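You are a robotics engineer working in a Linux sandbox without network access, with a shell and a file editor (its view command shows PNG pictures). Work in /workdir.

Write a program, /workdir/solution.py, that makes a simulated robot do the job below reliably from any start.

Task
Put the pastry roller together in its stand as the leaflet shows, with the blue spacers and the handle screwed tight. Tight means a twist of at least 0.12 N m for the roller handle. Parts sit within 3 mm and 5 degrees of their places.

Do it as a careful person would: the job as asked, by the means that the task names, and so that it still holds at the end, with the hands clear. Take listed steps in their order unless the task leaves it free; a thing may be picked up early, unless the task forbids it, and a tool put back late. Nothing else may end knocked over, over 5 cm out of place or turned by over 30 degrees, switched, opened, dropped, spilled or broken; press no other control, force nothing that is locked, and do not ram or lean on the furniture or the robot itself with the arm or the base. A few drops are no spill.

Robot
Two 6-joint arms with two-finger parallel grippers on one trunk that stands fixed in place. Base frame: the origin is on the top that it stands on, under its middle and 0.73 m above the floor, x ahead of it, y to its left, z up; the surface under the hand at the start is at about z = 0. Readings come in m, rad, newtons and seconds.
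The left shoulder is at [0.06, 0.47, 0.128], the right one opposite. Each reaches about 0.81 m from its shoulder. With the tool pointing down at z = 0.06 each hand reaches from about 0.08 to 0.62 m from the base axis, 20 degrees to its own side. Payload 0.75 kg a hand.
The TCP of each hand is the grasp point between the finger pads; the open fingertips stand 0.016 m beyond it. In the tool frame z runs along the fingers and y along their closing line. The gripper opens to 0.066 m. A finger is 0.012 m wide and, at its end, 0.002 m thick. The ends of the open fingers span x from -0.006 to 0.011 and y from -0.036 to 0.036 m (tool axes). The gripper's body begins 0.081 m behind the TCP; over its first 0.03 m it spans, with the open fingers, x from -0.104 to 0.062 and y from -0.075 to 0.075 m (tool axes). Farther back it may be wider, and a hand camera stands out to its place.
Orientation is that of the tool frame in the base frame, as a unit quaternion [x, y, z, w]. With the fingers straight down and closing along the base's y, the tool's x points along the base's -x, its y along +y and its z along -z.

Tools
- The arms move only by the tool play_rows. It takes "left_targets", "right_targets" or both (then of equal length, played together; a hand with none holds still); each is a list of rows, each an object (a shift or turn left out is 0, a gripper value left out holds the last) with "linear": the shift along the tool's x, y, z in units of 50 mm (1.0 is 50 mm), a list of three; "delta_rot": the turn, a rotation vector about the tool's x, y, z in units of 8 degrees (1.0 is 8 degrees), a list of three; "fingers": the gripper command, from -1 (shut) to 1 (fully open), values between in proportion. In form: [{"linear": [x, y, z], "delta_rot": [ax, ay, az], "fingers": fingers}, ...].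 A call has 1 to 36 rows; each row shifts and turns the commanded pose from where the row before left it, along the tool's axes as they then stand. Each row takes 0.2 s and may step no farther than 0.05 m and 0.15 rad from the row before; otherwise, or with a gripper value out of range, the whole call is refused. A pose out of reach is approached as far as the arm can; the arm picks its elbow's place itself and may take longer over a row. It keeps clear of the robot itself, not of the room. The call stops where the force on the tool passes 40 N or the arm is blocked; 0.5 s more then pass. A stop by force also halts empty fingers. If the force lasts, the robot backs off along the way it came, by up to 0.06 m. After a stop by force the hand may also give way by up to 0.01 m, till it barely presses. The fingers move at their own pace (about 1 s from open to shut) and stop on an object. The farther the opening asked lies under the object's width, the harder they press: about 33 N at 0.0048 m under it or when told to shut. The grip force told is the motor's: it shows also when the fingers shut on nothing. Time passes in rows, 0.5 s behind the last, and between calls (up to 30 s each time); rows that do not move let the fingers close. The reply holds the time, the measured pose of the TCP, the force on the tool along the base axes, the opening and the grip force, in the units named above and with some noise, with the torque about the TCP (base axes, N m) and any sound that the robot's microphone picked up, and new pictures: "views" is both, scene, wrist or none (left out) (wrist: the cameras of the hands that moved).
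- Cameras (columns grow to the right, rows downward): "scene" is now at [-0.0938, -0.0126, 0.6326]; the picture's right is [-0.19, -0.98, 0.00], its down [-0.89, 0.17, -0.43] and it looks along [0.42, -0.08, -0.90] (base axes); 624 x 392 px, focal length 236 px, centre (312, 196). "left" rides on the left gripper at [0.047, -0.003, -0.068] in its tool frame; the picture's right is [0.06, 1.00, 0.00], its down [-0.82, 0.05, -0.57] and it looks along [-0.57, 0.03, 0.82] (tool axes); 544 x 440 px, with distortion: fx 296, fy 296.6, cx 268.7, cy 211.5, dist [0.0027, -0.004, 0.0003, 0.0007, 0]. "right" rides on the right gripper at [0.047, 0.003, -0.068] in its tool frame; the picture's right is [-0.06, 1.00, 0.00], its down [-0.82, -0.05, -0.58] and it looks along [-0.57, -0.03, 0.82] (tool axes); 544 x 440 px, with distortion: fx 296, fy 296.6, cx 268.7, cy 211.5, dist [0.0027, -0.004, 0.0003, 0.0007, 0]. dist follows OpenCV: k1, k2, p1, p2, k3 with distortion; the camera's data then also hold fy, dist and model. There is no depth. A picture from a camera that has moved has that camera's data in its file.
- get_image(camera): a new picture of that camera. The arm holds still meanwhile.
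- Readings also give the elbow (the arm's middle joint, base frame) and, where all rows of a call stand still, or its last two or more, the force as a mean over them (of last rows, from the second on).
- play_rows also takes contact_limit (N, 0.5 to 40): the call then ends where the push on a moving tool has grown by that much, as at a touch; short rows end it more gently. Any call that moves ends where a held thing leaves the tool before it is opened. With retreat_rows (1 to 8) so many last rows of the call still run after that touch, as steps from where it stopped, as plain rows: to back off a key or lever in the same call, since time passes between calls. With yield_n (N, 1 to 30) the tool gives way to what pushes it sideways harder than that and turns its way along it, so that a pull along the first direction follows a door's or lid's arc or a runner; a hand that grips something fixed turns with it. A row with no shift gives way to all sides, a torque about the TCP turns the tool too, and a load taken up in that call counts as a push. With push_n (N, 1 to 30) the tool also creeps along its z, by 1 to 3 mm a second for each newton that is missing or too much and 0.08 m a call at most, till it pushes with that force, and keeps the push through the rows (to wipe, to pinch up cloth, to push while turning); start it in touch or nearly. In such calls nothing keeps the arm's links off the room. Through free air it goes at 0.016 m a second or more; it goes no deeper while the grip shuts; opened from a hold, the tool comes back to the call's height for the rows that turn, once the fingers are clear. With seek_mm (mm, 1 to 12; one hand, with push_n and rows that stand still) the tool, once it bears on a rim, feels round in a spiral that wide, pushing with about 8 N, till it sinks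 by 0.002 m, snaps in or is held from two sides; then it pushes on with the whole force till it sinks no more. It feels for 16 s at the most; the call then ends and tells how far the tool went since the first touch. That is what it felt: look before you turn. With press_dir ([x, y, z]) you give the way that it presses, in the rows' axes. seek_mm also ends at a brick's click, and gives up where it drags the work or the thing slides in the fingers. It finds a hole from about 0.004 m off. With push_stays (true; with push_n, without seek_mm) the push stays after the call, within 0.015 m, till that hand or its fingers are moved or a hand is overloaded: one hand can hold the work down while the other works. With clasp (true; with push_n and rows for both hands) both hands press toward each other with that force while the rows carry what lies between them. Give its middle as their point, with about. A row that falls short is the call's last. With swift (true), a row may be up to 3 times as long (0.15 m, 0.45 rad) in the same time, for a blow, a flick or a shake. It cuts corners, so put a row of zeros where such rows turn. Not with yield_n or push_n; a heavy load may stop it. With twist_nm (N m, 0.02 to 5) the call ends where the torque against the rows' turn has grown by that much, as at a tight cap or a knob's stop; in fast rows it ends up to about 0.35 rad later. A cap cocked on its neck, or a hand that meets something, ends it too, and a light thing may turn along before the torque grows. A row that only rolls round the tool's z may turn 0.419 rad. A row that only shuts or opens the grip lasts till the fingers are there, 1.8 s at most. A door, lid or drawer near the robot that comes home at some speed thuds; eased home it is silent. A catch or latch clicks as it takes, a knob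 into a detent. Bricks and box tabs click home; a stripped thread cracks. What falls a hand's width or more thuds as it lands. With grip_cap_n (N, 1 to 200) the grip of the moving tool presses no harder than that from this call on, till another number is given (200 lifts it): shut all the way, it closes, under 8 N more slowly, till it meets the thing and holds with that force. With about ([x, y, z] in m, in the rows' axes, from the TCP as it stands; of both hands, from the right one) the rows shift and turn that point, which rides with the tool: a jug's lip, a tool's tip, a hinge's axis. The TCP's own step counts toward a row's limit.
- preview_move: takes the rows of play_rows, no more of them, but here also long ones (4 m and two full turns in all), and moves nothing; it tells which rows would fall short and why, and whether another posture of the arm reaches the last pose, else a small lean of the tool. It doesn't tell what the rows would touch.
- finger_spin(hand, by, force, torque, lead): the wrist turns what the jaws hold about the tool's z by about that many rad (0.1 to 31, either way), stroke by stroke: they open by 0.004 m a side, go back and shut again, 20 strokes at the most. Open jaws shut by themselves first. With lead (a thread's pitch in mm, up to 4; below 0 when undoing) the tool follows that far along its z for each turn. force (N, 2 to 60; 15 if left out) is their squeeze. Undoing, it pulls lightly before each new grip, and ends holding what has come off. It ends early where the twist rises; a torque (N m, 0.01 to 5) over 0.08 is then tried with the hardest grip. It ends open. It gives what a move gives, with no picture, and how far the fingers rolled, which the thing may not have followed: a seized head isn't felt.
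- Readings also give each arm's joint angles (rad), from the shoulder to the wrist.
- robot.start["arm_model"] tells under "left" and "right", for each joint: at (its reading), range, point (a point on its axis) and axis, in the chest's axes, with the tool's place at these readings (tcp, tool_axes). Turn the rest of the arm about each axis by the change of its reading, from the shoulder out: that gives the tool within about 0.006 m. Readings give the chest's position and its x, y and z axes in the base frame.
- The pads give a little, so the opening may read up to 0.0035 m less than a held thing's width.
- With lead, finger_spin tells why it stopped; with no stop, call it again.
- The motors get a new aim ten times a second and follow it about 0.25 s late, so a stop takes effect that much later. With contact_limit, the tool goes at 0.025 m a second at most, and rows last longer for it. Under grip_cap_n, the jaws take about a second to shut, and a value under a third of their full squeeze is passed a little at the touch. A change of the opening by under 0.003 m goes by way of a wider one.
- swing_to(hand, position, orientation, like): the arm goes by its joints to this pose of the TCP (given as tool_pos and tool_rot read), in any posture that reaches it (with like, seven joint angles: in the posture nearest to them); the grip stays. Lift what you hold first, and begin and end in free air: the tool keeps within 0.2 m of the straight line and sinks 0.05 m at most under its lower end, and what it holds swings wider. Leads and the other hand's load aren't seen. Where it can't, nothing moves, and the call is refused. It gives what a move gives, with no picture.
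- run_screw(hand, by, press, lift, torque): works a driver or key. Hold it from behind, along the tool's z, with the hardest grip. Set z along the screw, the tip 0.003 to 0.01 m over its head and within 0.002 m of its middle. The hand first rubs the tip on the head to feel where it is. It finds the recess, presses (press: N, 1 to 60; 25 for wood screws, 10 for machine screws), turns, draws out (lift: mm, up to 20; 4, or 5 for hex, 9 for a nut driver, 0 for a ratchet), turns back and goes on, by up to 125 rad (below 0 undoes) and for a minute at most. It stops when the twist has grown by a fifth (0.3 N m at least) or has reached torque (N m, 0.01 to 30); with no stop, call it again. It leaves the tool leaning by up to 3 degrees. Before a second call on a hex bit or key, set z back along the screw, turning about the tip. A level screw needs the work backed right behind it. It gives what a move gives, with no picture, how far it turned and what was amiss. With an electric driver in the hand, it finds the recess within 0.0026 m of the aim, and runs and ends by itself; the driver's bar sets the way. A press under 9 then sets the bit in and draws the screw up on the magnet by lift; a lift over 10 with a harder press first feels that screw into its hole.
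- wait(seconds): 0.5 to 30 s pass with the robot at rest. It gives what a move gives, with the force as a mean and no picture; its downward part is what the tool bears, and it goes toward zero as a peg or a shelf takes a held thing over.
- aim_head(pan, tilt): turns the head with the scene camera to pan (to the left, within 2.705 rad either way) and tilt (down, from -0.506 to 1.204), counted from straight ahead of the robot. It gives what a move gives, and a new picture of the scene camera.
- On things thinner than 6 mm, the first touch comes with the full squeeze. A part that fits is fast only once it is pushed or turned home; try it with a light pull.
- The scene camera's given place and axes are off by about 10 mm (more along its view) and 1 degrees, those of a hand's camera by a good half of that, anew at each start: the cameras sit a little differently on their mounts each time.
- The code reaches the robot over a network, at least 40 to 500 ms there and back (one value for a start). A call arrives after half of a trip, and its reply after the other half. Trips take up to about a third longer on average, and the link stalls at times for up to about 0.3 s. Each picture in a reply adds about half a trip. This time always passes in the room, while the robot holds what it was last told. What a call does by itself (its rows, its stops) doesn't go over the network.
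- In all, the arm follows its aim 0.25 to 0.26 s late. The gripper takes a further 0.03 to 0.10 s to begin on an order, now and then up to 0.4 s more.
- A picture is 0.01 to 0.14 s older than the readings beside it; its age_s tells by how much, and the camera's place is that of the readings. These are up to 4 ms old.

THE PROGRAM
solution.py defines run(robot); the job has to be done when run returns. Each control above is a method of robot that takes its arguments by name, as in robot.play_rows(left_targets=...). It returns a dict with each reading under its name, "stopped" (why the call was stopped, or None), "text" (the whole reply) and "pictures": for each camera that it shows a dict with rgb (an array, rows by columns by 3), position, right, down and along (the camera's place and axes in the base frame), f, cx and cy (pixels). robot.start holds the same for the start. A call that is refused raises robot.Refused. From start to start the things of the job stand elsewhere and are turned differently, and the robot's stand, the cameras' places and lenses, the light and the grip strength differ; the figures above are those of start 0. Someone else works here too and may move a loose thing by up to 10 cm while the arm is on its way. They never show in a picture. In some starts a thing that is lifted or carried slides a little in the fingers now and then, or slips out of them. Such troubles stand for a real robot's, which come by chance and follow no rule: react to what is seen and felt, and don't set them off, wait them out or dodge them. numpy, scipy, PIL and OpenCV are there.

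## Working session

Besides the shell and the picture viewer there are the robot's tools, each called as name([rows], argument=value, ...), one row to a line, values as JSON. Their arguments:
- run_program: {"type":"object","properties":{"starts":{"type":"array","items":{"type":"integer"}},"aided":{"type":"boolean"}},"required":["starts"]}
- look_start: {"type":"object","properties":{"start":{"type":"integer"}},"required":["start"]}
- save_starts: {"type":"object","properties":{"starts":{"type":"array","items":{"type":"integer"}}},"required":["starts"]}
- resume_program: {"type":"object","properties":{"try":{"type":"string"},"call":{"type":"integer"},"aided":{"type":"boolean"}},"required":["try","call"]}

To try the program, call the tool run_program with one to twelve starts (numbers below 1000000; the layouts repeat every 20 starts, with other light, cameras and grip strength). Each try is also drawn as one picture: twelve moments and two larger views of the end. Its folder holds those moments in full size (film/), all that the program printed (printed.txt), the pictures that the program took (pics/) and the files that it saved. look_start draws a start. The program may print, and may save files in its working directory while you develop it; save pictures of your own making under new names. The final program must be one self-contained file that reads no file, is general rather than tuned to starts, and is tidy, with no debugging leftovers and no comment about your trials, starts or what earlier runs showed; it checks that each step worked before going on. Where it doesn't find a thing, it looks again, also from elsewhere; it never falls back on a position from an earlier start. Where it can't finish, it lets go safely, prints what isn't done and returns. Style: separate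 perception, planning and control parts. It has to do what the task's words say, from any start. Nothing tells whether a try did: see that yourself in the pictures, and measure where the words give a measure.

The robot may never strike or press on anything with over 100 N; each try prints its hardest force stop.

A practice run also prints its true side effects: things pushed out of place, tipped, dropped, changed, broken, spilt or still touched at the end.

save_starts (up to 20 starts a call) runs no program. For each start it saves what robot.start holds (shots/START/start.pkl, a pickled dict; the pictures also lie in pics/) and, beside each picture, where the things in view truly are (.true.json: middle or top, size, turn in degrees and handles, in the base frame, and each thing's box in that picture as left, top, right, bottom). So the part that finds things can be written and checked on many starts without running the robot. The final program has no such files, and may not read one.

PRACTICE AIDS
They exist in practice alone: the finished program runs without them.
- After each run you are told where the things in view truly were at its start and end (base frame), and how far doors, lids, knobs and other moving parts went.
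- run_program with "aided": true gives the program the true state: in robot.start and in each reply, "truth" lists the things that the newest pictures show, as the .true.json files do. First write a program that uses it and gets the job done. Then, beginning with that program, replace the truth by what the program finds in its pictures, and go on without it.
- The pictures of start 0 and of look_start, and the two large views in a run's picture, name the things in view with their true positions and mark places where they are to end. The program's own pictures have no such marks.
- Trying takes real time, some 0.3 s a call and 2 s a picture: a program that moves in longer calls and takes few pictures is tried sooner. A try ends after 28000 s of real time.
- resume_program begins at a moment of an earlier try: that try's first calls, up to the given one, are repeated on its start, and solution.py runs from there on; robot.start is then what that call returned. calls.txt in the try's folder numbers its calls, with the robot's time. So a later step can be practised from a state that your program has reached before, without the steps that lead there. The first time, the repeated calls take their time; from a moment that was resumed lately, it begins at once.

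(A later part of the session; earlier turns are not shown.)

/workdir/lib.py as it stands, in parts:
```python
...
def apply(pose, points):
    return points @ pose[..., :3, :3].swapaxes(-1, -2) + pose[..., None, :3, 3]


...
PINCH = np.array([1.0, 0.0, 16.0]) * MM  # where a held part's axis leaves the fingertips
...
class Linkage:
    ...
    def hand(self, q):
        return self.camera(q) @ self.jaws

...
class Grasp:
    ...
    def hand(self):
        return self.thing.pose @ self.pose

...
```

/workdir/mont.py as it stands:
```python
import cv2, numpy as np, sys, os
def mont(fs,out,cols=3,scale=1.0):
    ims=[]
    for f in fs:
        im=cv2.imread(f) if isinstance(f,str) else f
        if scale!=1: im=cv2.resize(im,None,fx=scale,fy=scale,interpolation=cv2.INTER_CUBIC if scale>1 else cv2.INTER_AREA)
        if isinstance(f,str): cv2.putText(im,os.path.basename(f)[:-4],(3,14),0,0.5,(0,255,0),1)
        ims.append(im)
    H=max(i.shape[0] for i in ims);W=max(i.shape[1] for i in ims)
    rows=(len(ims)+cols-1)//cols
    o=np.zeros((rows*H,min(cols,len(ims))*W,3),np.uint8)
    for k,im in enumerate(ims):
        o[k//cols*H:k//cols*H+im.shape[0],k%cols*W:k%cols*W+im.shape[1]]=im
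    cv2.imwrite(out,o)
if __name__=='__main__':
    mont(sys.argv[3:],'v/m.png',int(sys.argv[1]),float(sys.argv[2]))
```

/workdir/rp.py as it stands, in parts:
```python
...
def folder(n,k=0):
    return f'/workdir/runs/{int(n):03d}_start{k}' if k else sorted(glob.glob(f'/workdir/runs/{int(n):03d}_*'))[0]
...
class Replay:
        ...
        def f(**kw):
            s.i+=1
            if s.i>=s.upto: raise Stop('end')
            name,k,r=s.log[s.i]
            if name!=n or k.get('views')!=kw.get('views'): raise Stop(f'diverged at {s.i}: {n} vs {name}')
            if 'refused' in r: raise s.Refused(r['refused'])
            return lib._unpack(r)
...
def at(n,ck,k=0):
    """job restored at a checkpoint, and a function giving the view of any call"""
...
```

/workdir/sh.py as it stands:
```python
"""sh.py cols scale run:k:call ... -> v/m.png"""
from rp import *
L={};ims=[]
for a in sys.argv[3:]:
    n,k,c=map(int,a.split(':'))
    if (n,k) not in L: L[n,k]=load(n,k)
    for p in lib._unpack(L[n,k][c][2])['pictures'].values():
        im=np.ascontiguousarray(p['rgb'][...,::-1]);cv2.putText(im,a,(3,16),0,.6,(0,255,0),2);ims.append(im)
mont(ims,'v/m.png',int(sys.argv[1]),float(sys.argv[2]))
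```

run_program(starts=[163,164,165,169,170,172,173,176,177,179,199,219])

```text
start 163: the program ran to its end; ended at 802 s after 332 calls; force stops 0; side effects: none; picture: runs/026_start163/film.png
truly, at the start (base frame, m): roller axle middle [0.33, 0.1, 0.103], turned -70.0 degrees; fluted wheel middle [0.428, -0.229, 0.019], turned 83.0 degrees; blue spacer middle [0.239, 0.048, 0.014], turned -79.0 degrees; fluted wheel middle [0.15, -0.33, 0.019], turned 87.0 degrees; blue spacer middle [0.187, 0.246, 0.014], turned -127.0 degrees; fluted wheel middle [0.261, -0.332, 0.019], turned -177.0 degrees; blue spacer middle [0.415, -0.067, 0.014], turned 11.0 degrees; fluted wheel middle [0.359, -0.37, 0.019], turned 55.0 degrees; roller handle middle [0.143, -0.209, 0.041], turned 71.0 degrees; red spacer middle [0.36, 0.195, 0.019], turned -90.0 degrees; roller stand middle [0.28, -0.05, 0.034], turned -90.0 degrees; red spacer middle [0.24, 0.133, 0.019], turned -90.0 degrees; roller board middle [0.3, -0.05, 0.02], turned -90.0 degrees; red spacer middle [0.27, 0.25, 0.019], turned -90.0 degrees; roller leaflet middle [0.57, -0.05, 0.133], turned -90.0 degrees
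truly, at the end (base frame, m): roller axle middle [0.28, -0.05, 0.119], turned -95.0 degrees; fluted wheel middle [0.28, -0.05, 0.099], turned 138.0 degrees; fluted wheel middle [0.28, -0.05, 0.159], turned -99.0 degrees; blue spacer middle [0.28, -0.05, 0.174], turned -62.0 degrees; fluted wheel middle [0.28, -0.05, 0.129], turned -73.0 degrees; fluted wheel middle [0.28, -0.05, 0.189], turned 139.0 degrees; roller handle middle [0.28, -0.05, 0.232], turned -15.0 degrees; red spacer middle [0.27, 0.25, 0.019], turned -90.0 degrees; red spacer middle [0.36, 0.195, 0.019], turned -90.0 degrees; red spacer middle [0.24, 0.133, 0.019], turned -90.0 degrees
The pastry roller is put together, and its handle is tight.
real 1009 cpu 62 mem 262

start 164: the program ran to its end; ended at 746 s after 323 calls; force stops 0; side effects: none; picture: runs/026_start164/film.png
truly, at the start (base frame, m): roller axle middle [0.33, 0.2, 0.103], turned -70.0 degrees; fluted wheel middle [0.403, 0.016, 0.019], turned 172.0 degrees; blue spacer middle [0.178, 0.271, 0.014], turned -53.0 degrees; fluted wheel middle [0.335, -0.236, 0.019], turned -145.0 degrees; blue spacer middle [0.435, 0.174, 0.014], turned -173.0 degrees; fluted wheel middle [0.147, -0.121, 0.019], turned 130.0 degrees; blue spacer middle [0.151, 0.14, 0.014], turned -38.0 degrees; fluted wheel middle [0.403, 0.103, 0.019], turned 15.0 degrees; roller handle middle [0.252, -0.225, 0.041], turned -133.0 degrees; red spacer middle [0.36, 0.295, 0.019], turned -90.0 degrees; roller stand middle [0.28, 0.05, 0.034], turned -90.0 degrees; red spacer middle [0.27, 0.35, 0.019], turned -90.0 degrees; roller board middle [0.3, 0.05, 0.02], turned -90.0 degrees; red spacer middle [0.24, 0.233, 0.019],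 turned -90.0 degrees; roller leaflet middle [0.57, 0.05, 0.133], turned -90.0 degrees
truly, at the end (base frame, m): fluted wheel middle [0.28, 0.05, 0.099], turned 158.0 degrees; fluted wheel middle [0.28, 0.05, 0.189], turned 139.0 degrees; fluted wheel middle [0.28, 0.05, 0.159], turned 143.0 degrees; fluted wheel middle [0.28, 0.05, 0.129], turned -1.0 degrees; roller handle middle [0.28, 0.05, 0.232], turned 154.0 degrees; red spacer middle [0.27, 0.35, 0.019], turned -90.0 degrees; red spacer middle [0.36, 0.295, 0.019], turned -90.0 degrees; red spacer middle [0.24, 0.233, 0.019], turned -90.0 degrees; blue tray middle [0.445, -0.78, 0.013], turned -90.0 degrees
The pastry roller is put together, and its handle is tight.
real 1025 cpu 67 mem 266

start 165: the program ran to its end; ended at 853 s after 376 calls; force stops 0; side effects: none; picture: runs/026_start165/film.png
truly, at the start (base frame, m): roller axle middle [0.38, 0.05, 0.103], turned -70.0 degrees; fluted wheel middle [0.445, -0.034, 0.019], turned 90.0 degrees; blue spacer middle [0.244, 0.239, 0.014], turned -86.0 degrees; fluted wheel middle [0.192, -0.347, 0.019], turned -46.0 degrees; blue spacer middle [0.23, -0.03, 0.014], turned 161.0 degrees; fluted wheel middle [0.467, -0.161, 0.019], turned 103.0 degrees; blue spacer middle [0.206, 0.048, 0.014], turned 179.0 degrees; fluted wheel middle [0.435, -0.413, 0.019], turned -101.0 degrees; roller handle middle [0.379, -0.225, 0.041], turned -6.0 degrees; roller stand middle [0.33, -0.1, 0.034], turned -90.0 degrees; roller board middle [0.35, -0.1, 0.02], turned -90.0 degrees; red spacer middle [0.32, 0.2, 0.019], turned -90.0 degrees; red spacer middle [0.29, 0.083, 0.019], turned -90.0 degrees; red spacer middle [0.41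, 0.145, 0.019], turned -90.0 degrees; roller leaflet middle [0.62, -0.1, 0.133], turned -90.0 degrees
truly, at the end (base frame, m): roller axle middle [0.33, -0.1, 0.119], turned -34.0 degrees; fluted wheel middle [0.33, -0.1, 0.099], turned 16.0 degrees; blue spacer middle [0.33, -0.1, 0.174], turned -49.0 degrees; fluted wheel middle [0.33, -0.1, 0.159], turned 50.0 degrees; fluted wheel middle [0.33, -0.1, 0.129], turned 48.0 degrees; fluted wheel middle [0.33, -0.1, 0.189], turned -6.0 degrees; roller handle middle [0.33, -0.1, 0.232], turned -85.0 degrees; red spacer middle [0.32, 0.2, 0.019], turned -90.0 degrees; red spacer middle [0.41, 0.145, 0.019], turned -90.0 degrees
The pastry roller is put together, and its handle is tight.
real 1100 cpu 64 mem 261

start 169: the program ran to its end; ended at 693 s after 311 calls; force stops 0; side effects: none; picture: runs/026_start169/film.png
truly, at the start (base frame, m): roller axle middle [0.33, 0.2, 0.103], turned -70.0 degrees; fluted wheel middle [0.163, 0.069, 0.019], turned 73.0 degrees; blue spacer middle [0.266, 0.28, 0.014], turned 177.0 degrees; fluted wheel middle [0.145, -0.119, 0.019], turned -61.0 degrees; blue spacer middle [0.183, 0.235, 0.014], turned 36.0 degrees; fluted wheel middle [0.401, 0.07, 0.019], turned 104.0 degrees; blue spacer middle [0.317, 0.246, 0.014], turned -73.0 degrees; fluted wheel middle [0.431, -0.241, 0.019], turned -23.0 degrees; roller handle middle [0.327, -0.234, 0.041], turned 35.0 degrees; red spacer middle [0.36, 0.295, 0.019], turned -90.0 degrees; red spacer middle [0.27, 0.35, 0.019], turned -90.0 degrees; red spacer middle [0.24, 0.233, 0.019], turned -90.0 degrees; blue tray middle [0.445, -0.78, 0.013], turned -90.0 degrees; roller stand middle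 [0.28, 0.05, 0.034], turned -90.0 degrees; roller board middle [0.3, 0.05, 0.02], turned -90.0 degrees; roller leaflet middle [0.57, 0.05, 0.133], turned -90.0 degrees
truly, at the end (base frame, m): fluted wheel middle [0.28, 0.05, 0.099], turned 86.0 degrees; fluted wheel middle [0.28, 0.05, 0.159], turned -177.0 degrees; fluted wheel middle [0.28, 0.05, 0.129], turned 91.0 degrees; fluted wheel middle [0.28, 0.05, 0.189], turned 41.0 degrees; roller handle middle [0.28, 0.05, 0.232], turned -23.0 degrees; red spacer middle [0.27, 0.35, 0.019], turned -90.0 degrees; red spacer middle [0.36, 0.295, 0.019], turned -90.0 degrees; red spacer middle [0.24, 0.233, 0.019], turned -90.0 degrees; blue tray middle [0.445, -0.78, 0.013], turned -90.0 degrees
The pastry roller is put together, and its handle is tight.
real 946 cpu 70 mem 266

start 170: the program ran to its end; ended at 859 s after 337 calls; force stops 0; side effects: none; picture: runs/026_start170/film.png
truly, at the start (base frame, m): roller axle middle [0.33, 0.2, 0.103], turned -70.0 degrees; fluted wheel middle [0.248, -0.13, 0.019], turned 150.0 degrees; blue spacer middle [0.26, 0.156, 0.014], turned 177.0 degrees; fluted wheel middle [0.391, -0.059, 0.019], turned -75.0 degrees; blue spacer middle [0.124, 0.282, 0.011], turned 120.0 degrees; fluted wheel middle [0.134, -0.158, 0.019], turned 45.0 degrees; blue spacer middle [0.238, 0.29, 0.014], turned 41.0 degrees; fluted wheel middle [0.399, -0.203, 0.019], turned 112.0 degrees; roller handle middle [0.327, -0.272, 0.041], turned -112.0 degrees; roller stand middle [0.28, 0.05, 0.034], turned -90.0 degrees; roller board middle [0.3, 0.05, 0.02], turned -90.0 degrees; red spacer middle [0.36, 0.295, 0.019], turned -90.0 degrees; red spacer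 middle [0.27, 0.35, 0.019], turned -90.0 degrees; red spacer middle [0.24, 0.233, 0.019], turned -90.0 degrees; roller leaflet middle [0.57, 0.05, 0.133], turned -90.0 degrees
truly, at the end (base frame, m): fluted wheel middle [0.28, 0.05, 0.129], turned 34.0 degrees; fluted wheel middle [0.28, 0.05, 0.099], turned -93.0 degrees; fluted wheel middle [0.28, 0.05, 0.159], turned -74.0 degrees; fluted wheel middle [0.28, 0.05, 0.189], turned 177.0 degrees; roller handle middle [0.28, 0.05, 0.232], turned -146.0 degrees; red spacer middle [0.27, 0.35, 0.019], turned -90.0 degrees; red spacer middle [0.36, 0.295, 0.019], turned -90.0 degrees; red spacer middle [0.24, 0.233, 0.019], turned -90.0 degrees; blue tray middle [0.445, -0.78, 0.013], turned -90.0 degrees
The pastry roller is put together, and its handle is tight.
real 993 cpu 67 mem 269

start 172: the program ran to its end; ended at 775 s after 317 calls; force stops 0; side effects: none; picture: runs/026_start172/film.png
truly, at the start (base frame, m): roller axle middle [0.33, 0.05, 0.103], turned -70.0 degrees; fluted wheel middle [0.192, -0.215, 0.019], turned -22.0 degrees; blue spacer middle [0.316, 0.097, 0.014], turned 102.0 degrees; fluted wheel middle [0.308, -0.374, 0.019], turned -78.0 degrees; blue spacer middle [0.177, -0.004, 0.014], turned -178.0 degrees; fluted wheel middle [0.395, -0.338, 0.019], turned -127.0 degrees; blue spacer middle [0.183, 0.205, 0.014], turned 2.0 degrees; fluted wheel middle [0.397, -0.13, 0.019], turned -168.0 degrees; roller handle middle [0.259, -0.44, 0.041], turned 123.0 degrees; red spacer middle [0.36, 0.145, 0.019], turned -90.0 degrees; red spacer middle [0.24, 0.083, 0.019], turned -90.0 degrees; roller stand middle [0.28, -0.1, 0.034], turned -90.0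 degrees; roller board middle [0.3, -0.1, 0.02], turned -90.0 degrees; red spacer middle [0.27, 0.2, 0.019], turned -90.0 degrees; roller leaflet middle [0.576, -0.105, 0.133], turned -90.0 degrees
truly, at the end (base frame, m): roller axle middle [0.28, -0.1, 0.119], turned -94.0 degrees; fluted wheel middle [0.279, -0.1, 0.129], turned -4.0 degrees; fluted wheel middle [0.28, -0.1, 0.189], turned 166.0 degrees; fluted wheel middle [0.279, -0.1, 0.159], turned -50.0 degrees; blue spacer middle [0.28, -0.1, 0.174], turned 97.0 degrees; fluted wheel middle [0.28, -0.1, 0.099], turned 133.0 degrees; roller handle middle [0.28, -0.1, 0.232], turned 95.0 degrees; red spacer middle [0.27, 0.2, 0.019], turned -90.0 degrees; red spacer middle [0.36, 0.145, 0.019], turned -90.0 degrees
The pastry roller is put together, and its handle is tight.
real 973 cpu 61 mem 265

start 173: the program ran to its end; ended at 810 s after 335 calls; force stops 0; side effects: none; picture: runs/026_start173/film.png
truly, at the start (base frame, m): roller axle middle [0.38, 0.15, 0.103], turned -70.0 degrees; fluted wheel middle [0.452, 0.05, 0.019], turned 9.0 degrees; blue spacer middle [0.216, -0.136, 0.014], turned -162.0 degrees; fluted wheel middle [0.467, -0.259, 0.019], turned 45.0 degrees; blue spacer middle [0.192, 0.119, 0.014], turned 149.0 degrees; fluted wheel middle [0.282, -0.271, 0.019], turned -155.0 degrees; blue spacer middle [0.425, 0.285, 0.014], turned 31.0 degrees; fluted wheel middle [0.468, -0.151, 0.019], turned 28.0 degrees; roller handle middle [0.379, -0.326, 0.041], turned -85.0 degrees; roller stand middle [0.33, 0.0, 0.034], turned -90.0 degrees; red spacer middle [0.29, 0.183, 0.019], turned -90.0 degrees; roller board middle [0.35, 0.0, 0.02],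 turned -90.0 degrees; red spacer middle [0.41, 0.245, 0.019], turned -90.0 degrees; red spacer middle [0.32, 0.3, 0.019], turned -90.0 degrees; roller leaflet middle [0.625, 0.019, 0.133], turned -90.0 degrees
truly, at the end (base frame, m): roller axle middle [0.33, 0.0, 0.119], turned -35.0 degrees; fluted wheel middle [0.33, -0.001, 0.099], turned 5.0 degrees; fluted wheel middle [0.33, -0.001, 0.189], turned 99.0 degrees; fluted wheel middle [0.33, -0.001, 0.159], turned -120.0 degrees; fluted wheel middle [0.33, -0.001, 0.129], turned 54.0 degrees; roller handle middle [0.33, 0.0, 0.232], turned -154.0 degrees; red spacer middle [0.32, 0.3, 0.019], turned -90.0 degrees; red spacer middle [0.41, 0.245, 0.019], turned -90.0 degrees; red spacer middle [0.29, 0.183, 0.019], turned -90.0 degrees
The pastry roller is put together, and its handle is tight.
real 1035 cpu 54 mem 268

start 176: the program ran to its end; ended at 775 s after 335 calls; force stops 0; side effects: none; picture: runs/026_start176/film.png
truly, at the start (base frame, m): roller axle middle [0.38, 0.2, 0.103], turned -70.0 degrees; fluted wheel middle [0.324, -0.089, 0.019], turned 162.0 degrees; blue spacer middle [0.449, 0.249, 0.014], turned -40.0 degrees; fluted wheel middle [0.366, -0.209, 0.019], turned 24.0 degrees; blue spacer middle [0.225, 0.377, 0.014], turned 34.0 degrees; fluted wheel middle [0.457, 0.049, 0.019], turned -100.0 degrees; blue spacer middle [0.216, 0.119, 0.014], turned -74.0 degrees; fluted wheel middle [0.276, -0.283, 0.019], turned -58.0 degrees; roller handle middle [0.415, -0.12, 0.041], turned -12.0 degrees; red spacer middle [0.32, 0.35, 0.019], turned -90.0 degrees; red spacer middle [0.41, 0.295, 0.019], turned -90.0 degrees; red spacer middle [0.29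, 0.233, 0.019], turned -90.0 degrees; blue tray middle [0.495, -0.78, 0.013], turned -90.0 degrees; roller stand middle [0.33, 0.05, 0.034], turned -90.0 degrees; roller board middle [0.35, 0.05, 0.02], turned -90.0 degrees
truly, at the end (base frame, m): roller axle middle [0.33, 0.05, 0.119], turned -35.0 degrees; fluted wheel middle [0.33, 0.05, 0.129], turned -164.0 degrees; fluted wheel middle [0.33, 0.05, 0.159], turned 63.0 degrees; fluted wheel middle [0.33, 0.05, 0.099], turned -116.0 degrees; fluted wheel middle [0.33, 0.05, 0.189], turned -14.0 degrees; roller handle middle [0.33, 0.05, 0.232], turned -35.0 degrees; red spacer middle [0.32, 0.35, 0.019], turned -90.0 degrees; red spacer middle [0.41, 0.295, 0.019], turned -90.0 degrees; red spacer middle [0.29, 0.233, 0.019], turned -90.0 degrees; blue tray middle [0.495, -0.78, 0.013], turned -90.0 degrees
The pastry roller is put together, and its handle is tight.
real 968 cpu 62 mem 260

start 177: the program ran to its end; ended at 773 s after 331 calls; force stops 0; side effects: none; picture: runs/026_start177/film.png
truly, at the start (base frame, m): roller axle middle [0.33, 0.1, 0.103], turned -70.0 degrees; fluted wheel middle [0.397, -0.069, 0.019], turned -120.0 degrees; blue spacer middle [0.17, 0.245, 0.014], turned 73.0 degrees; fluted wheel middle [0.182, -0.371, 0.019], turned -163.0 degrees; blue spacer middle [0.319, 0.054, 0.014], turned 66.0 degrees; fluted wheel middle [0.446, -0.323, 0.019], turned -120.0 degrees; blue spacer middle [0.39, 0.071, 0.014], turned 35.0 degrees; fluted wheel middle [0.159, -0.05, 0.019], turned -25.0 degrees; roller handle middle [0.442, -0.22, 0.041], turned 175.0 degrees; roller stand middle [0.28, -0.05, 0.034], turned -90.0 degrees; roller board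 middle [0.3, -0.05, 0.02], turned -90.0 degrees; red spacer middle [0.36, 0.195, 0.019], turned -90.0 degrees; red spacer middle [0.27, 0.25, 0.019], turned -90.0 degrees; red spacer middle [0.24, 0.133, 0.019], turned -90.0 degrees; roller leaflet middle [0.57, -0.05, 0.133], turned -90.0 degrees
truly, at the end (base frame, m): roller axle middle [0.28, -0.049, 0.119], turned -95.0 degrees; fluted wheel middle [0.28, -0.049, 0.129], turned -140.0 degrees; blue spacer middle [0.28, -0.05, 0.174], turned 142.0 degrees; fluted wheel middle [0.28, -0.05, 0.189], turned 44.0 degrees; fluted wheel middle [0.28, -0.05, 0.159], turned -77.0 degrees; fluted wheel middle [0.28, -0.049, 0.099], turned -30.0 degrees; roller handle middle [0.28, -0.049, 0.232], turned -84.0 degrees; red spacer middle [0.271, 0.251, 0.019], turned -90.0 degrees; red spacer middle [0.361, 0.196, 0.019], turned -90.0 degrees; red spacer middle [0.241, 0.134, 0.019], turned -90.0 degrees
Trying again, as the wheel is not where it was.
The pastry roller is put together, and its handle is tight.
real 961 cpu 69 mem 269

start 179: the program ran to its end; ended at 1008 s after 387 calls; force stops 0; side effects: none; picture: runs/026_start179/film.png
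truly, at the start (base frame, m): roller axle middle [0.33, 0.1, 0.103], turned -70.0 degrees; fluted wheel middle [0.193, -0.212, 0.019], turned 81.0 degrees; blue spacer middle [0.32, -0.177, 0.014], turned -40.0 degrees; fluted wheel middle [0.191, -0.358, 0.019], turned 50.0 degrees; blue spacer middle [0.428, 0.07, 0.014], turned -88.0 degrees; fluted wheel middle [0.156, -0.095, 0.019], turned 159.0 degrees; blue spacer middle [0.41, 0.15, 0.014], turned -26.0 degrees; fluted wheel middle [0.333, -0.342, 0.019], turned 13.0 degrees; roller handle middle [0.096, -0.199, 0.013], turned -4.0 degrees; red spacer middle [0.36, 0.195, 0.019], turned -90.0 degrees; red spacer middle [0.24, 0.133, 0.019], turned -90.0 degrees; roller stand middle [0.28, -0.05, 0.034], turned -90.0 degrees; roller board middle [0.3, -0.05, 0.02], turned -90.0 degrees; red spacer middle [0.27, 0.25, 0.019], turned -90.0 degrees; roller leaflet middle [0.574, -0.049, 0.133], turned -91.0 degrees
truly, at the end (base frame, m): roller axle middle [0.28, -0.05, 0.119], turned -35.0 degrees; fluted wheel middle [0.28, -0.05, 0.129], turned 102.0 degrees; fluted wheel middle [0.28, -0.05, 0.189], turned -104.0 degrees; fluted wheel middle [0.28, -0.05, 0.099], turned 49.0 degrees; fluted wheel middle [0.28, -0.05, 0.159], turned 91.0 degrees; roller handle middle [0.28, -0.05, 0.232], turned 5.0 degrees; red spacer middle [0.27, 0.25, 0.019], turned -90.0 degrees; red spacer middle [0.36, 0.195, 0.019], turned -90.0 degrees; red spacer middle [0.24, 0.133, 0.019], turned -90.0 degrees
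Trying again, as no handle is within reach.
Trying again, as stopped in row 8 (right hand): the held thing left the tool; the commanded pose is now the measured one.
The pastry roller is put together, and its handle is tight.
real 1156 cpu 86 mem 270

start 199: the program ran to its end; ended at 1301 s after 461 calls; force stops 0; side effects: none; picture: runs/026_start199/film.png
truly, at the start (base frame, m): roller axle middle [0.33, 0.1, 0.103], turned -70.0 degrees; fluted wheel middle [0.193, -0.212, 0.019], turned 81.0 degrees; blue spacer middle [0.32, -0.177, 0.014], turned -40.0 degrees; fluted wheel middle [0.191, -0.358, 0.019], turned 50.0 degrees; blue spacer middle [0.428, 0.07, 0.014], turned -88.0 degrees; fluted wheel middle [0.156, -0.095, 0.019], turned 159.0 degrees; blue spacer middle [0.41, 0.15, 0.014], turned -26.0 degrees; fluted wheel middle [0.333, -0.342, 0.019], turned 13.0 degrees; roller handle middle [0.096, -0.199, 0.013], turned -4.0 degrees; red spacer middle [0.36, 0.195, 0.019], turned -90.0 degrees; red spacer middle [0.24, 0.133, 0.019], turned -90.0 degrees; roller stand middle [0.28, -0.05, 0.034], turned -90.0 degrees; red spacer middle [0.27, 0.25, 0.019], turned -90.0 degrees; roller board middle [0.3, -0.05, 0.02], turned -90.0 degrees; roller leaflet middle [0.574, -0.049, 0.133], turned -91.0 degrees
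truly, at the end (base frame, m): roller axle middle [0.28, -0.05, 0.119], turned -30.0 degrees; fluted wheel middle [0.28, -0.05, 0.129], turned 103.0 degrees; fluted wheel middle [0.28, -0.05, 0.189], turned -103.0 degrees; fluted wheel middle [0.28, -0.051, 0.099], turned 62.0 degrees; fluted wheel middle [0.28, -0.05, 0.159], turned 100.0 degrees; roller handle middle [0.096, -0.199, 0.013], turned -4.0 degrees; red spacer middle [0.27, 0.25, 0.019], turned -90.0 degrees; red spacer middle [0.36, 0.195, 0.019], turned -90.0 degrees; red spacer middle [0.24, 0.133, 0.019], turned -90.0 degrees
Trying again, as no handle is within reach.
Trying again, as no handle is within reach.
Trying again, as no handle is within reach.
Trying again, as no handle is within reach.
Trying again, as no handle is within reach.
Trying again, as no handle is within reach.
Trying again, as no handle is within reach.
Giving up, as no handle is within reach. Not done: mounting the handle, tightening the handle.
real 1242 cpu 132 mem 269

start 219: the program ran to its end; ended at 1515 s after 545 calls; force stops 0; side effects: none; picture: runs/026_start219/film.png
truly, at the start (base frame, m): roller axle middle [0.33, 0.1, 0.103], turned -70.0 degrees; fluted wheel middle [0.193, -0.212, 0.019], turned 81.0 degrees; blue spacer middle [0.32, -0.177, 0.014], turned -40.0 degrees; fluted wheel middle [0.191, -0.358, 0.019], turned 50.0 degrees; blue spacer middle [0.428, 0.07, 0.014], turned -88.0 degrees; fluted wheel middle [0.156, -0.095, 0.019], turned 159.0 degrees; blue spacer middle [0.41, 0.15, 0.014], turned -26.0 degrees; fluted wheel middle [0.333, -0.342, 0.019], turned 13.0 degrees; roller handle middle [0.096, -0.199, 0.013], turned -4.0 degrees; red spacer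 middle [0.36, 0.195, 0.019], turned -90.0 degrees; red spacer middle [0.24, 0.133, 0.019], turned -90.0 degrees; red spacer middle [0.27, 0.25, 0.019], turned -90.0 degrees; roller stand middle [0.28, -0.05, 0.034], turned -90.0 degrees; roller board middle [0.3, -0.05, 0.02], turned -90.0 degrees; roller leaflet middle [0.574, -0.049, 0.133], turned -91.0 degrees
truly, at the end (base frame, m): roller axle middle [0.354, -0.159, 0.037], turned -146.0 degrees; fluted wheel middle [0.378, -0.195, 0.037], turned 34.0 degrees; fluted wheel middle [0.413, -0.247, 0.019], turned 166.0 degrees; fluted wheel middle [0.36, -0.169, 0.037], turned 35.0 degrees; blue spacer middle [0.404, -0.234, 0.036], turned -146.0 degrees; fluted wheel middle [0.396, -0.221, 0.037], turned 33.0 degrees; roller handle middle [0.301, 0.053, 0.022], turned 15.0 degrees; red spacer middle [0.27, 0.25, 0.019], turned -90.0 degrees; red spacer middle [0.36, 0.195, 0.019], turned -90.0 degrees; red spacer middle [0.24, 0.133, 0.019], turned -90.0 degrees
Trying again, as no handle is within reach.
Trying again, as the handle is not in its place.
Trying again, as the handle is not in its place.
Trying again, as no handle is within reach.
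Trying again, as no handle is within reach.
Trying again, as no handle is within reach.
Trying again, as no handle is within reach.
Giving up, as no handle is within reach. Not done: mounting the handle, tightening the handle.
real 1347 cpu 154 mem 262
```

```bash
cd /workdir && cp final_v1.py solution.py; grep -n "CHECKPOINT add_part 8" -A2000 runs/026_start219/dbg.txt | grep -v -E "red spacer|stock (cup|stand|axle|wheel|blue)" | cut -c1-200 | head -90
```

```text
283:[265] CHECKPOINT add_part 8 real 753 t 624
284-[265] SETBACK no handle is within reach
285-[267] stand 0.84 [ 0.52 -0.32  0.    0.    0.   -0.  ]
290-[267]  find handle [  96. -194.] [0.46 0.47 0.29 0.79 0.27 0.59] 1
291-[267]  find handle [ 174. -406.] [0.21 0.27 0.2  0.2  0.08 0.14] 1
305-[267] stock handle [  99.23 -198.97   12.41] 92.82 -0.82
310-[274]  find handle [  96. -194.] [0.11 0.12 0.11 0.68 0.2  0.45] 4
311-[274]  find handle [ 174. -406.] [0.21 0.27 0.2  0.2  0.08 0.14] 1
325-[274] stock handle [  99.02 -198.75   11.53] 90.02 58.67
326-[274] fetch handle right True [  99.02 -198.75   11.53] 90.02 tilt -85.00 35.00 [ 1.47  0.33  1.96 -0.14  1.38 -1.61]
327-[277] again handle 0.63 [-2.08 -0.38 -1.55  0.25  0.49  0.  ]
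328-[277]  find handle [  78. -196.] [0.07 0.08 0.05 0.33 0.35 0.31] 1
329-[279] again handle 0.63 [-0.53 -0.14 -0.55 -0.1   0.01  0.  ]
330-[279]  find handle [  78. -196.] [0.03 0.03 0.06 0.18 0.19 0.23] 1
331-[280] settle 1 [-0.61  0.15  0.55]
332-[281] gap 23.40 30.7
333-[283] load 0.59 [ 1.45  0.79  5.06 -1.35  3.17 -0.39] gap 23.40
334-[285] load 0.55 [-1.29 -0.39  2.59 -2.38  5.8  -0.42] gap 23.40
335-[287] load 0.53 [-0.4  -0.23 -2.36 -1.31  1.93 -0.2 ] gap 23.40
336-[287] tip 0.61 [-0.54  2.43  0.1 ]
337-[289] load 0.59 [-0.72 -0.31 -0.54 -0.11  0.47  0.2 ] gap 23.40
338-[292] LANDED [-0.63  0.19  2.9 ]
339-[295] settle 6 [-0.37  0.39  0.45]
340-[296] down 3.00 [-0.45 -0.46  7.13 -0.58 -1.27 -0.13] [-9.5 -5.4  9.4]
341-[297] load 0.60 [-0.14 -0.1  -0.23 -0.05 -0.07  0.08] gap 23.40
342-[300] load 0.63 [-0.    0.04  0.15  0.03  0.14  0.22] gap 23.40
343-[302] load 0.62 [-0.04 -0.01  0.01 -0.06  0.03  0.09] gap 23.40
344-[302] tip 0.49 [-0.95 -0.81 -0.08]
345-[304] load 0.62 [-0.01  0.    0.07  0.    0.04  0.07] gap 23.40
346-[308] LANDED [0.09 0.42 2.75]
347-[310] settle 6 [0.6  0.33 0.18]
348-[311] down 3.00 [-0.13 -0.71  6.65  0.53 -1.52 -0.07] [-4.  -3.3 10.7]
349-[312] load 0.59 [-0.43 -0.27  0.98 -1.18  2.01 -0.  ] gap 23.40
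350-[314] SOUND heard: thud
351-[315] load 0.61 [ 0.27  0.15 -0.   -0.31  0.54  0.06] gap 23.40
352-[317] load 0.61 [ 0.3   0.01  0.1  -0.01 -0.22  0.04] gap 23.40
353-[317] tip 0.27 [ 2.26 -1.95  0.04]
354-[319] load 0.61 [-0.73 -0.12 -0.25 -0.1   0.65 -0.23] gap 23.40
355-[321] settle 2 [-0.17 -0.17  1.26]
356-[322] down 3.00 [ 1.11 -0.61 -3.19  0.18 -0.25 -0.16] [ 1.  -0.4  3.4]
357-[323] down 8.00 [-1.01 -0.44 -9.24  0.34 -0.28 -0.24] [-1.3  0.6  4. ]
358-[324] down 13.00 [  0.23   0.03 -11.94  -0.05  -0.08   0.13] [-9.4 -7.6  2.7]
359-[325] SOUND heard: thud
360-[327] in place handle 0.36 [-5.44 -1.1  -1.33 -0.12 -0.08  5.8 ] 0.00
361-[333] stand 0.91 [-0.09  0.49  0.    0.    0.   -0.  ]
362-[333] in place handle 0.12 [ -2.11  -4.89   0.86   0.12  -0.31 -25.49] 0.19
363-[333] in place handle 0.18 [ 0.55  5.05  1.64 -0.37  0.14  8.91] 0.00
364-[333] in place handle 0.25 [ -3.53  -1.79   1.14   0.16  -0.14 -20.33] 0.00
365-[333] SETBACK the handle is not in its place
366-[335] stand 0.95 [ 0.12 -0.7   0.    0.    0.   -0.  ]
371-[335]  find handle [ 234. -162.] [0.54 0.6  0.52 0.58 0.66 0.35] 1
372-[335]  find handle [ 324. -100.] [0.48 0.52 0.45 0.59 0.75 0.13] 1
386-[335] stock handle [ 328.01 -106.1    23.35] 87.03 -58.99
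387-[352] stand 0.89 [-0.37  0.38  0.    0.    0.   -0.  ]
392-[352]  find handle [ 234. -162.] [0.27 0.17 0.26 0.5  0.66 0.19] 5
393-[352]  find handle [ 324. -100.] [0.18 0.27 0.2  0.32 0.43 0.11] 3
407-[352] stock handle [ 256.54 -169.72   21.4 ] 91.87 -15.06
412-[359]  find handle [ 234. -162.] [0.08 0.09 0.09 0.47 0.59 0.13] 5
413-[359]  find handle [ 324. -100.] [0.15 0.12 0.15 0.06 0.14 0.03] 5
427-[359] stock handle [ 256.7  -169.89   21.26] 90.75 -14.92
428-[366] stand 0.89 [ 0.28  0.3   0.    0.    0.   -0.  ]
429-[366] in place handle 0.32 [-3.    0.34  0.18  0.02  0.14 -4.1 ] 1.00
430-[366] in place handle 0.00 [-1.83  2.81  0.    0.    0.   -3.  ] 0.00
431-[366] in place handle 0.16 [-4.66 -2.84  0.51  0.5   0.17 -2.14] 0.17
432-[366] fetch handle right True [ 256.7  -169.89   21.26] 90.75 tilt -55.00 35.00 [ 1.32  0.1   2.46 -1.52  0.63 -0.12]
433-[369] again handle 0.81 [ 1.58 -1.24 -0.2   0.2   0.29 -0.  ]
434-[371] again handle 0.67 [ 2.04  0.03 -0.54  6.49 -5.52  0.  ]
435-[371]  find handle [314. -72.] [0.15 0.15 0.15 0.64 0.47 0.21] 1
436-[371]  find handle [ 256. -170.] [0.17 0.14 0.14 0.53 0.23 0.12] 1
437-[371] other 0.67 [ 2.04  0.03 -0.54  6.49 -5.52  0.  ]
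438-[372] LANDED [3.06 1.34 4.23]
439-[375] settle 4 [0.15 0.48 0.51]
440-[376] gap 23.40 31.3
441-[378] load 0.56 [ 0.28 -0.09 -0.27  2.62  3.15 -0.82] gap 23.40
442-[380] load 0.78 [-1.98  1.21  0.21  1.27  2.12  0.53] gap 23.40
443-[382] load 0.70 [-0.32  0.24  0.06  0.36  0.53  0.3 ] gap 23.40
444-[382] tip 0.26 [ 1.73  2.52 -0.57]
445-[384] load 0.63 [ 0.    0.01 -0.03 -0.02 -0.01  0.24] gap 23.40
446-[386] settle 2 [ 0.27 -0.05 -0.67]
447-[387] down 3.00 [-0.01  0.78 -3.15  0.22 -0.24 -0.07] [1.5 0.9 5. ]
448-[388] down 8.00 [-0.27  0.12 -7.87  0.06 -0.24 -0.07] [1.1 0.6 5.4]
449-[389] down 13.00 [  0.07   0.08 -12.32   0.14  -0.28  -0.23] [1.5 0.6 4.9]
450-[390] SOUND heard: thud
451-[392] in place handle 0.12 [ 2.57 -0.01  1.28 -0.03 -0.12 12.99] 0.00
452-[398] stand 0.89 [ 0.1  0.   0.   0.   0.  -0. ]
453-[398] in place handle 0.15 [-2.7   0.1   0.65  0.19 -0.78 -1.92] 0.00
454-[398] in place handle 0.29 [ -6.71   2.17  -1.15  -0.75  -0.42 -26.92] 0.00
455-[398] in place handle 0.25 [ -5.44   2.34  -0.01  -0.02  -0.67 -13.3 ] 0.00
456-[398] SETBACK the handle is not in its place
457-[400] stand 0.95 [ 0.46 -0.71  0.    0.    0.   -0.  ]
```

View /workdir/runs/026_start219/film.png

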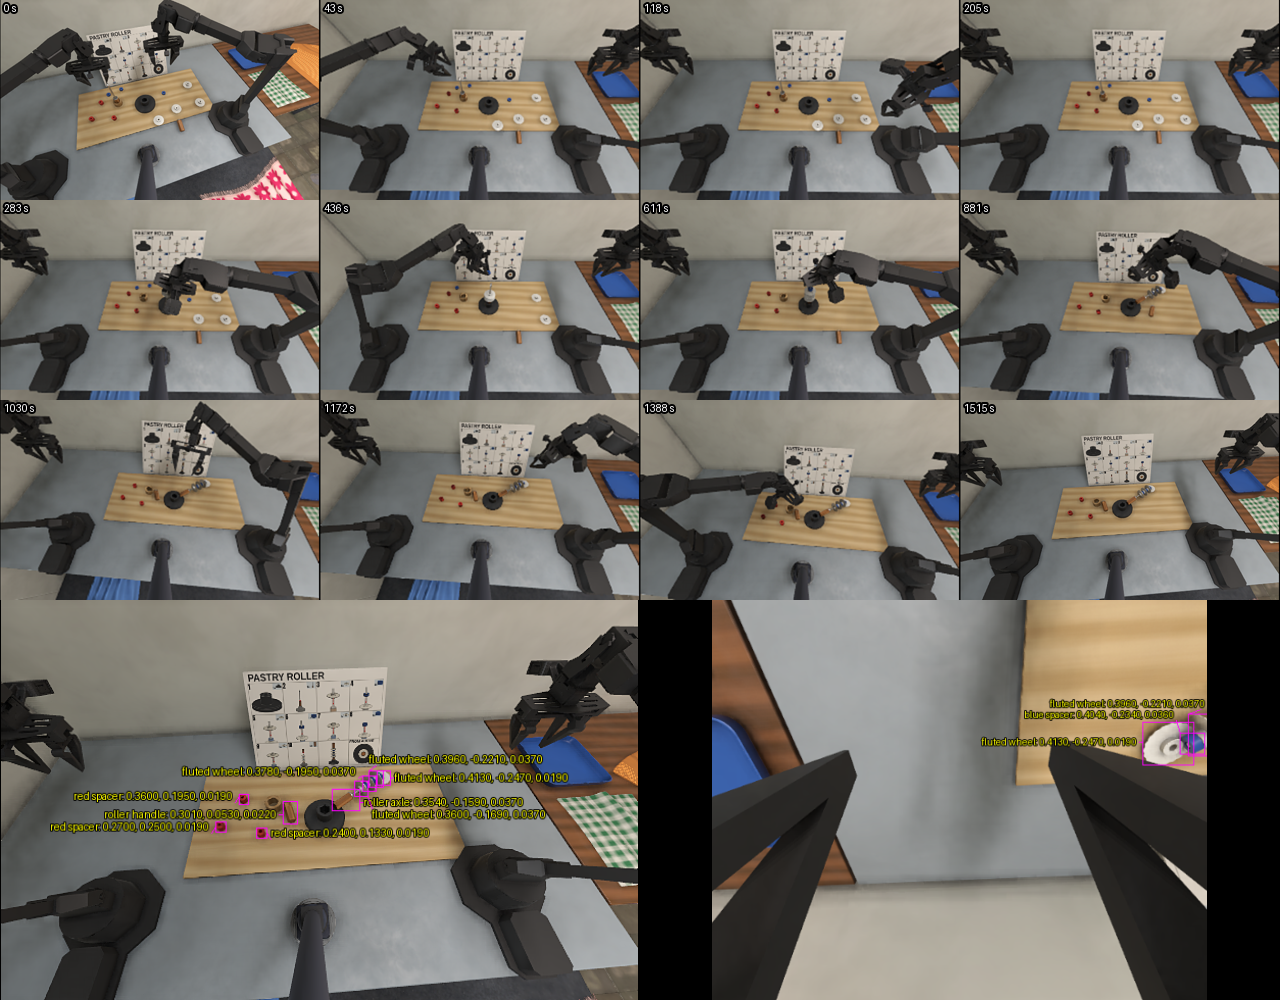

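```bash
cd /workdir && export OMP_NUM_THREADS=1; python3 sh.py 3 1 26:219:277 26:219:279 26:219:283 26:219:287 26:219:289 26:219:297 26:219:302 26:219:312 26:219:315; cat > /tmp/s.py <<'E'
import os;os.environ['DEVPRINT']=''
from rp import *
n,s,a,b=map(int,sys.argv[1:5])
cks=sorted(int(f.split('_')[-1][:-4]) for f in glob.glob(folder(n,s)+'/ck_*'))
job,view,log=at(n,cks[0],s)
for i in range(a,b+1):
    nm,k,r=log[i];h='left' if 'left_targets' in k or k.get('hand')=='left' else 'right'
    arm=job.arms[h=='right'];arm.reply=r
    print(i,nm,len(k.get(h+'_targets',[])),apply(arm.hand,PINCH[None])[0]*1000,'z',arm.hand[:3,2],'x',arm.hand[:3,0],r[h+'_contact_force'],arm.q)
E
cp /tmp/s.py hp.py; python3 hp.py 26 219 283 317
```

```text
283 play_rows 1 [ 116.1  -198.75   55.83] z [ 0.06 -0.51 -0.86] x [ 1.   -0.01  0.08] [0.1, -1.7, -8.3] [ 1.48  0.25  1.89 -0.14  1.53 -1.64]
284 play_rows 29 [242.18 -67.97 233.06] z [-0.51  0.86 -0.04] x [ 0.03 -0.02 -1.  ] [1.6, 1.7, 4.6] [ 0.65  0.19  1.98  1.57  1.47 -2.21]
285 play_rows 1 [242.07 -68.07 232.77] z [-0.51  0.86 -0.04] x [ 0.03 -0.02 -1.  ] [1.8, 1.0, 4.7] [ 0.65  0.19  1.98  1.57  1.47 -2.21]
286 play_rows 9 [320.03 -19.22 233.18] z [-0.51  0.86 -0.03] x [ 0.03 -0.02 -1.  ] [2.6, 3.0, 4.0] [ 0.63  0.45  1.57  1.55  1.48 -2.06]
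287 play_rows 1 [319.91 -19.32 232.87] z [-0.51  0.86 -0.03] x [ 0.03 -0.02 -1.  ] [1.6, 1.9, 4.3] [ 0.63  0.45  1.57  1.55  1.48 -2.06]
288 play_rows 7 [281.76 -44.2  233.77] z [-0.52  0.84  0.11] x [-0.04  0.11 -0.99] [11.5, 8.5, -5.3] [ 0.64  0.38  1.8   1.68  1.58 -2.24]
289 play_rows 1 [281.57 -44.3  233.76] z [-0.52  0.84  0.11] x [-0.04  0.11 -0.99] [12.0, 8.0, -3.9] [ 0.64  0.38  1.81  1.68  1.58 -2.24]
290 play_rows 6 [281.41 -45.41 233.57] z [-0.52  0.85  0.14] x [-0.04  0.14 -0.99] [4.1, 3.0, 6.2] [ 0.64  0.39  1.82  1.71  1.59 -2.27]
291 play_rows 6 [281.34 -45.22 233.46] z [-0.52  0.84  0.14] x [-0.05  0.13 -0.99] [2.5, 1.4, 7.3] [ 0.64  0.39  1.82  1.7   1.59 -2.27]
292 play_rows 6 [281.26 -45.4  233.3 ] z [-0.51  0.85  0.14] x [-0.05  0.13 -0.99] [3.5, 1.5, 8.3] [ 0.64  0.39  1.82  1.71  1.59 -2.27]
293 play_rows 5 [280.07 -44.67 234.63] z [-0.52  0.85  0.13] x [-0.04  0.12 -0.99] [-0.3, -1.9, -6.4] [ 0.64  0.38  1.82  1.7   1.58 -2.26]
294 play_rows 6 [280.48 -45.17 235.52] z [-0.51  0.85  0.13] x [-0.04  0.12 -0.99] [4.9, 2.5, -6.0] [ 0.64  0.38  1.82  1.7   1.58 -2.25]
295 play_rows 6 [281.42 -45.07 234.72] z [-0.51  0.85  0.13] x [-0.04  0.12 -0.99] [-5.5, -4.1, 3.2] [ 0.64  0.38  1.82  1.7   1.58 -2.26]
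296 play_rows 9 [282.06 -46.23 233.53] z [-0.52  0.84  0.14] x [-0.03  0.15 -0.99] [-9.5, -5.4, 9.4] [ 0.64  0.39  1.82  1.7   1.6  -2.29]
297 play_rows 1 [282.18 -46.23 233.44] z [-0.52  0.84  0.14] x [-0.03  0.15 -0.99] [-8.9, -5.3, 9.5] [ 0.64  0.39  1.82  1.71  1.6  -2.29]
298 play_rows 5 [283.18 -46.16 235.43] z [-0.51  0.85  0.12] x [-0.03  0.12 -0.99] [2.1, 2.5, -7.5] [ 0.64  0.38  1.82  1.69  1.57 -2.25]
299 play_rows 8 [321.5  -22.96 237.47] z [-0.51  0.85  0.13] x [-0.04  0.13 -0.99] [1.6, 3.0, 4.0] [ 0.63  0.5   1.61  1.7   1.57 -2.17]
300 play_rows 1 [321.51 -23.06 237.27] z [-0.51  0.85  0.13] x [-0.04  0.13 -0.99] [0.5, 1.9, 4.4] [ 0.63  0.5   1.61  1.7   1.57 -2.17]
301 play_rows 9 [241.89 -68.47 236.82] z [-0.52  0.85  0.13] x [-0.04  0.13 -0.99] [2.3, 2.1, 5.2] [ 0.65  0.26  2.01  1.7   1.58 -2.33]
302 play_rows 1 [241.79 -68.47 236.52] z [-0.52  0.85  0.13] x [-0.04  0.13 -0.99] [1.3, 2.6, 4.5] [ 0.65  0.26  2.01  1.71  1.58 -2.33]
303 play_rows 6 [280.15 -50.96 232.7 ] z [-0.52  0.85  0.13] x [-0.05  0.12 -0.99] [-11.8, -6.9, 0.1] [ 0.63  0.38  1.84  1.69  1.59 -2.26]
304 play_rows 1 [280.39 -50.84 232.59] z [-0.51  0.85  0.13] x [-0.05  0.12 -0.99] [-9.9, -6.5, 1.2] [ 0.63  0.37  1.84  1.69  1.59 -2.26]
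305 play_rows 6 [279.36 -49.12 227.62] z [-0.52  0.84  0.13] x [-0.04  0.13 -0.99] [3.1, 0.7, 4.3] [ 0.64  0.39  1.84  1.69  1.59 -2.29]
306 play_rows 6 [282.09 -48.08 229.9 ] z [-0.52  0.84  0.13] x [-0.03  0.13 -0.99] [1.1, -0.1, 4.1] [ 0.63  0.39  1.82  1.69  1.59 -2.28]
307 play_rows 6 [281.37 -48.41 232.98] z [-0.52  0.84  0.13] x [-0.03  0.13 -0.99] [3.7, 3.0, 6.7] [ 0.64  0.39  1.82  1.69  1.59 -2.28]
308 play_rows 6 [281.3  -48.2  232.97] z [-0.52  0.84  0.13] x [-0.04  0.13 -0.99] [2.6, 2.2, 8.3] [ 0.64  0.39  1.82  1.69  1.59 -2.27]
309 play_rows 5 [282.05 -47.21 237.14] z [-0.52  0.85  0.12] x [-0.03  0.13 -0.99] [0.3, -1.0, -8.5] [ 0.64  0.38  1.81  1.69  1.58 -2.26]
310 play_rows 6 [281.79 -48.14 234.13] z [-0.51  0.85  0.12] x [-0.03  0.12 -0.99] [9.3, 6.4, -4.3] [ 0.64  0.37  1.83  1.69  1.58 -2.26]
311 play_rows 8 [282.07 -49.03 232.9 ] z [-0.51  0.84  0.16] x [-0.05  0.16 -0.99] [-4.0, -3.3, 10.7] [ 0.64  0.39  1.83  1.72  1.61 -2.3 ]
312 play_rows 1 [281.62 -48.55 225.33] z [-0.52  0.84  0.14] x [-0.05  0.14 -0.99] [0.0, -1.3, 4.5] [ 0.64  0.4   1.83  1.71  1.6  -2.3 ]
313 play_rows 5 [280.45 -49.14 232.65] z [-0.51  0.84  0.16] x [-0.06  0.15 -0.99] [10.4, 5.6, -9.1] [ 0.64  0.39  1.84  1.72  1.61 -2.29]
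314 play_rows 8 [248.57 -77.85 233.97] z [-0.65  0.74  0.17] x [-0.09  0.15 -0.98] [2.6, 3.5, 3.7] [ 0.63  0.38  1.86  1.61  1.76 -2.29]
315 play_rows 1 [248.69 -78.15 233.38] z [-0.65  0.74  0.17] x [-0.09  0.15 -0.98] [0.6, 1.3, 3.4] [ 0.63  0.38  1.86  1.61  1.76 -2.29]
316 play_rows 9 [314.52 -18.66 235.25] z [-0.65  0.74  0.17] x [-0.09  0.15 -0.99] [0.7, 1.9, 2.9] [ 0.65  0.62  1.43  1.66  1.72 -2.09]
317 play_rows 1 [314.42 -18.65 235.05] z [-0.65  0.74  0.17] x [-0.09  0.15 -0.99] [1.5, 1.9, 3.7] [ 0.65  0.62  1.43  1.66  1.72 -2.09]
```

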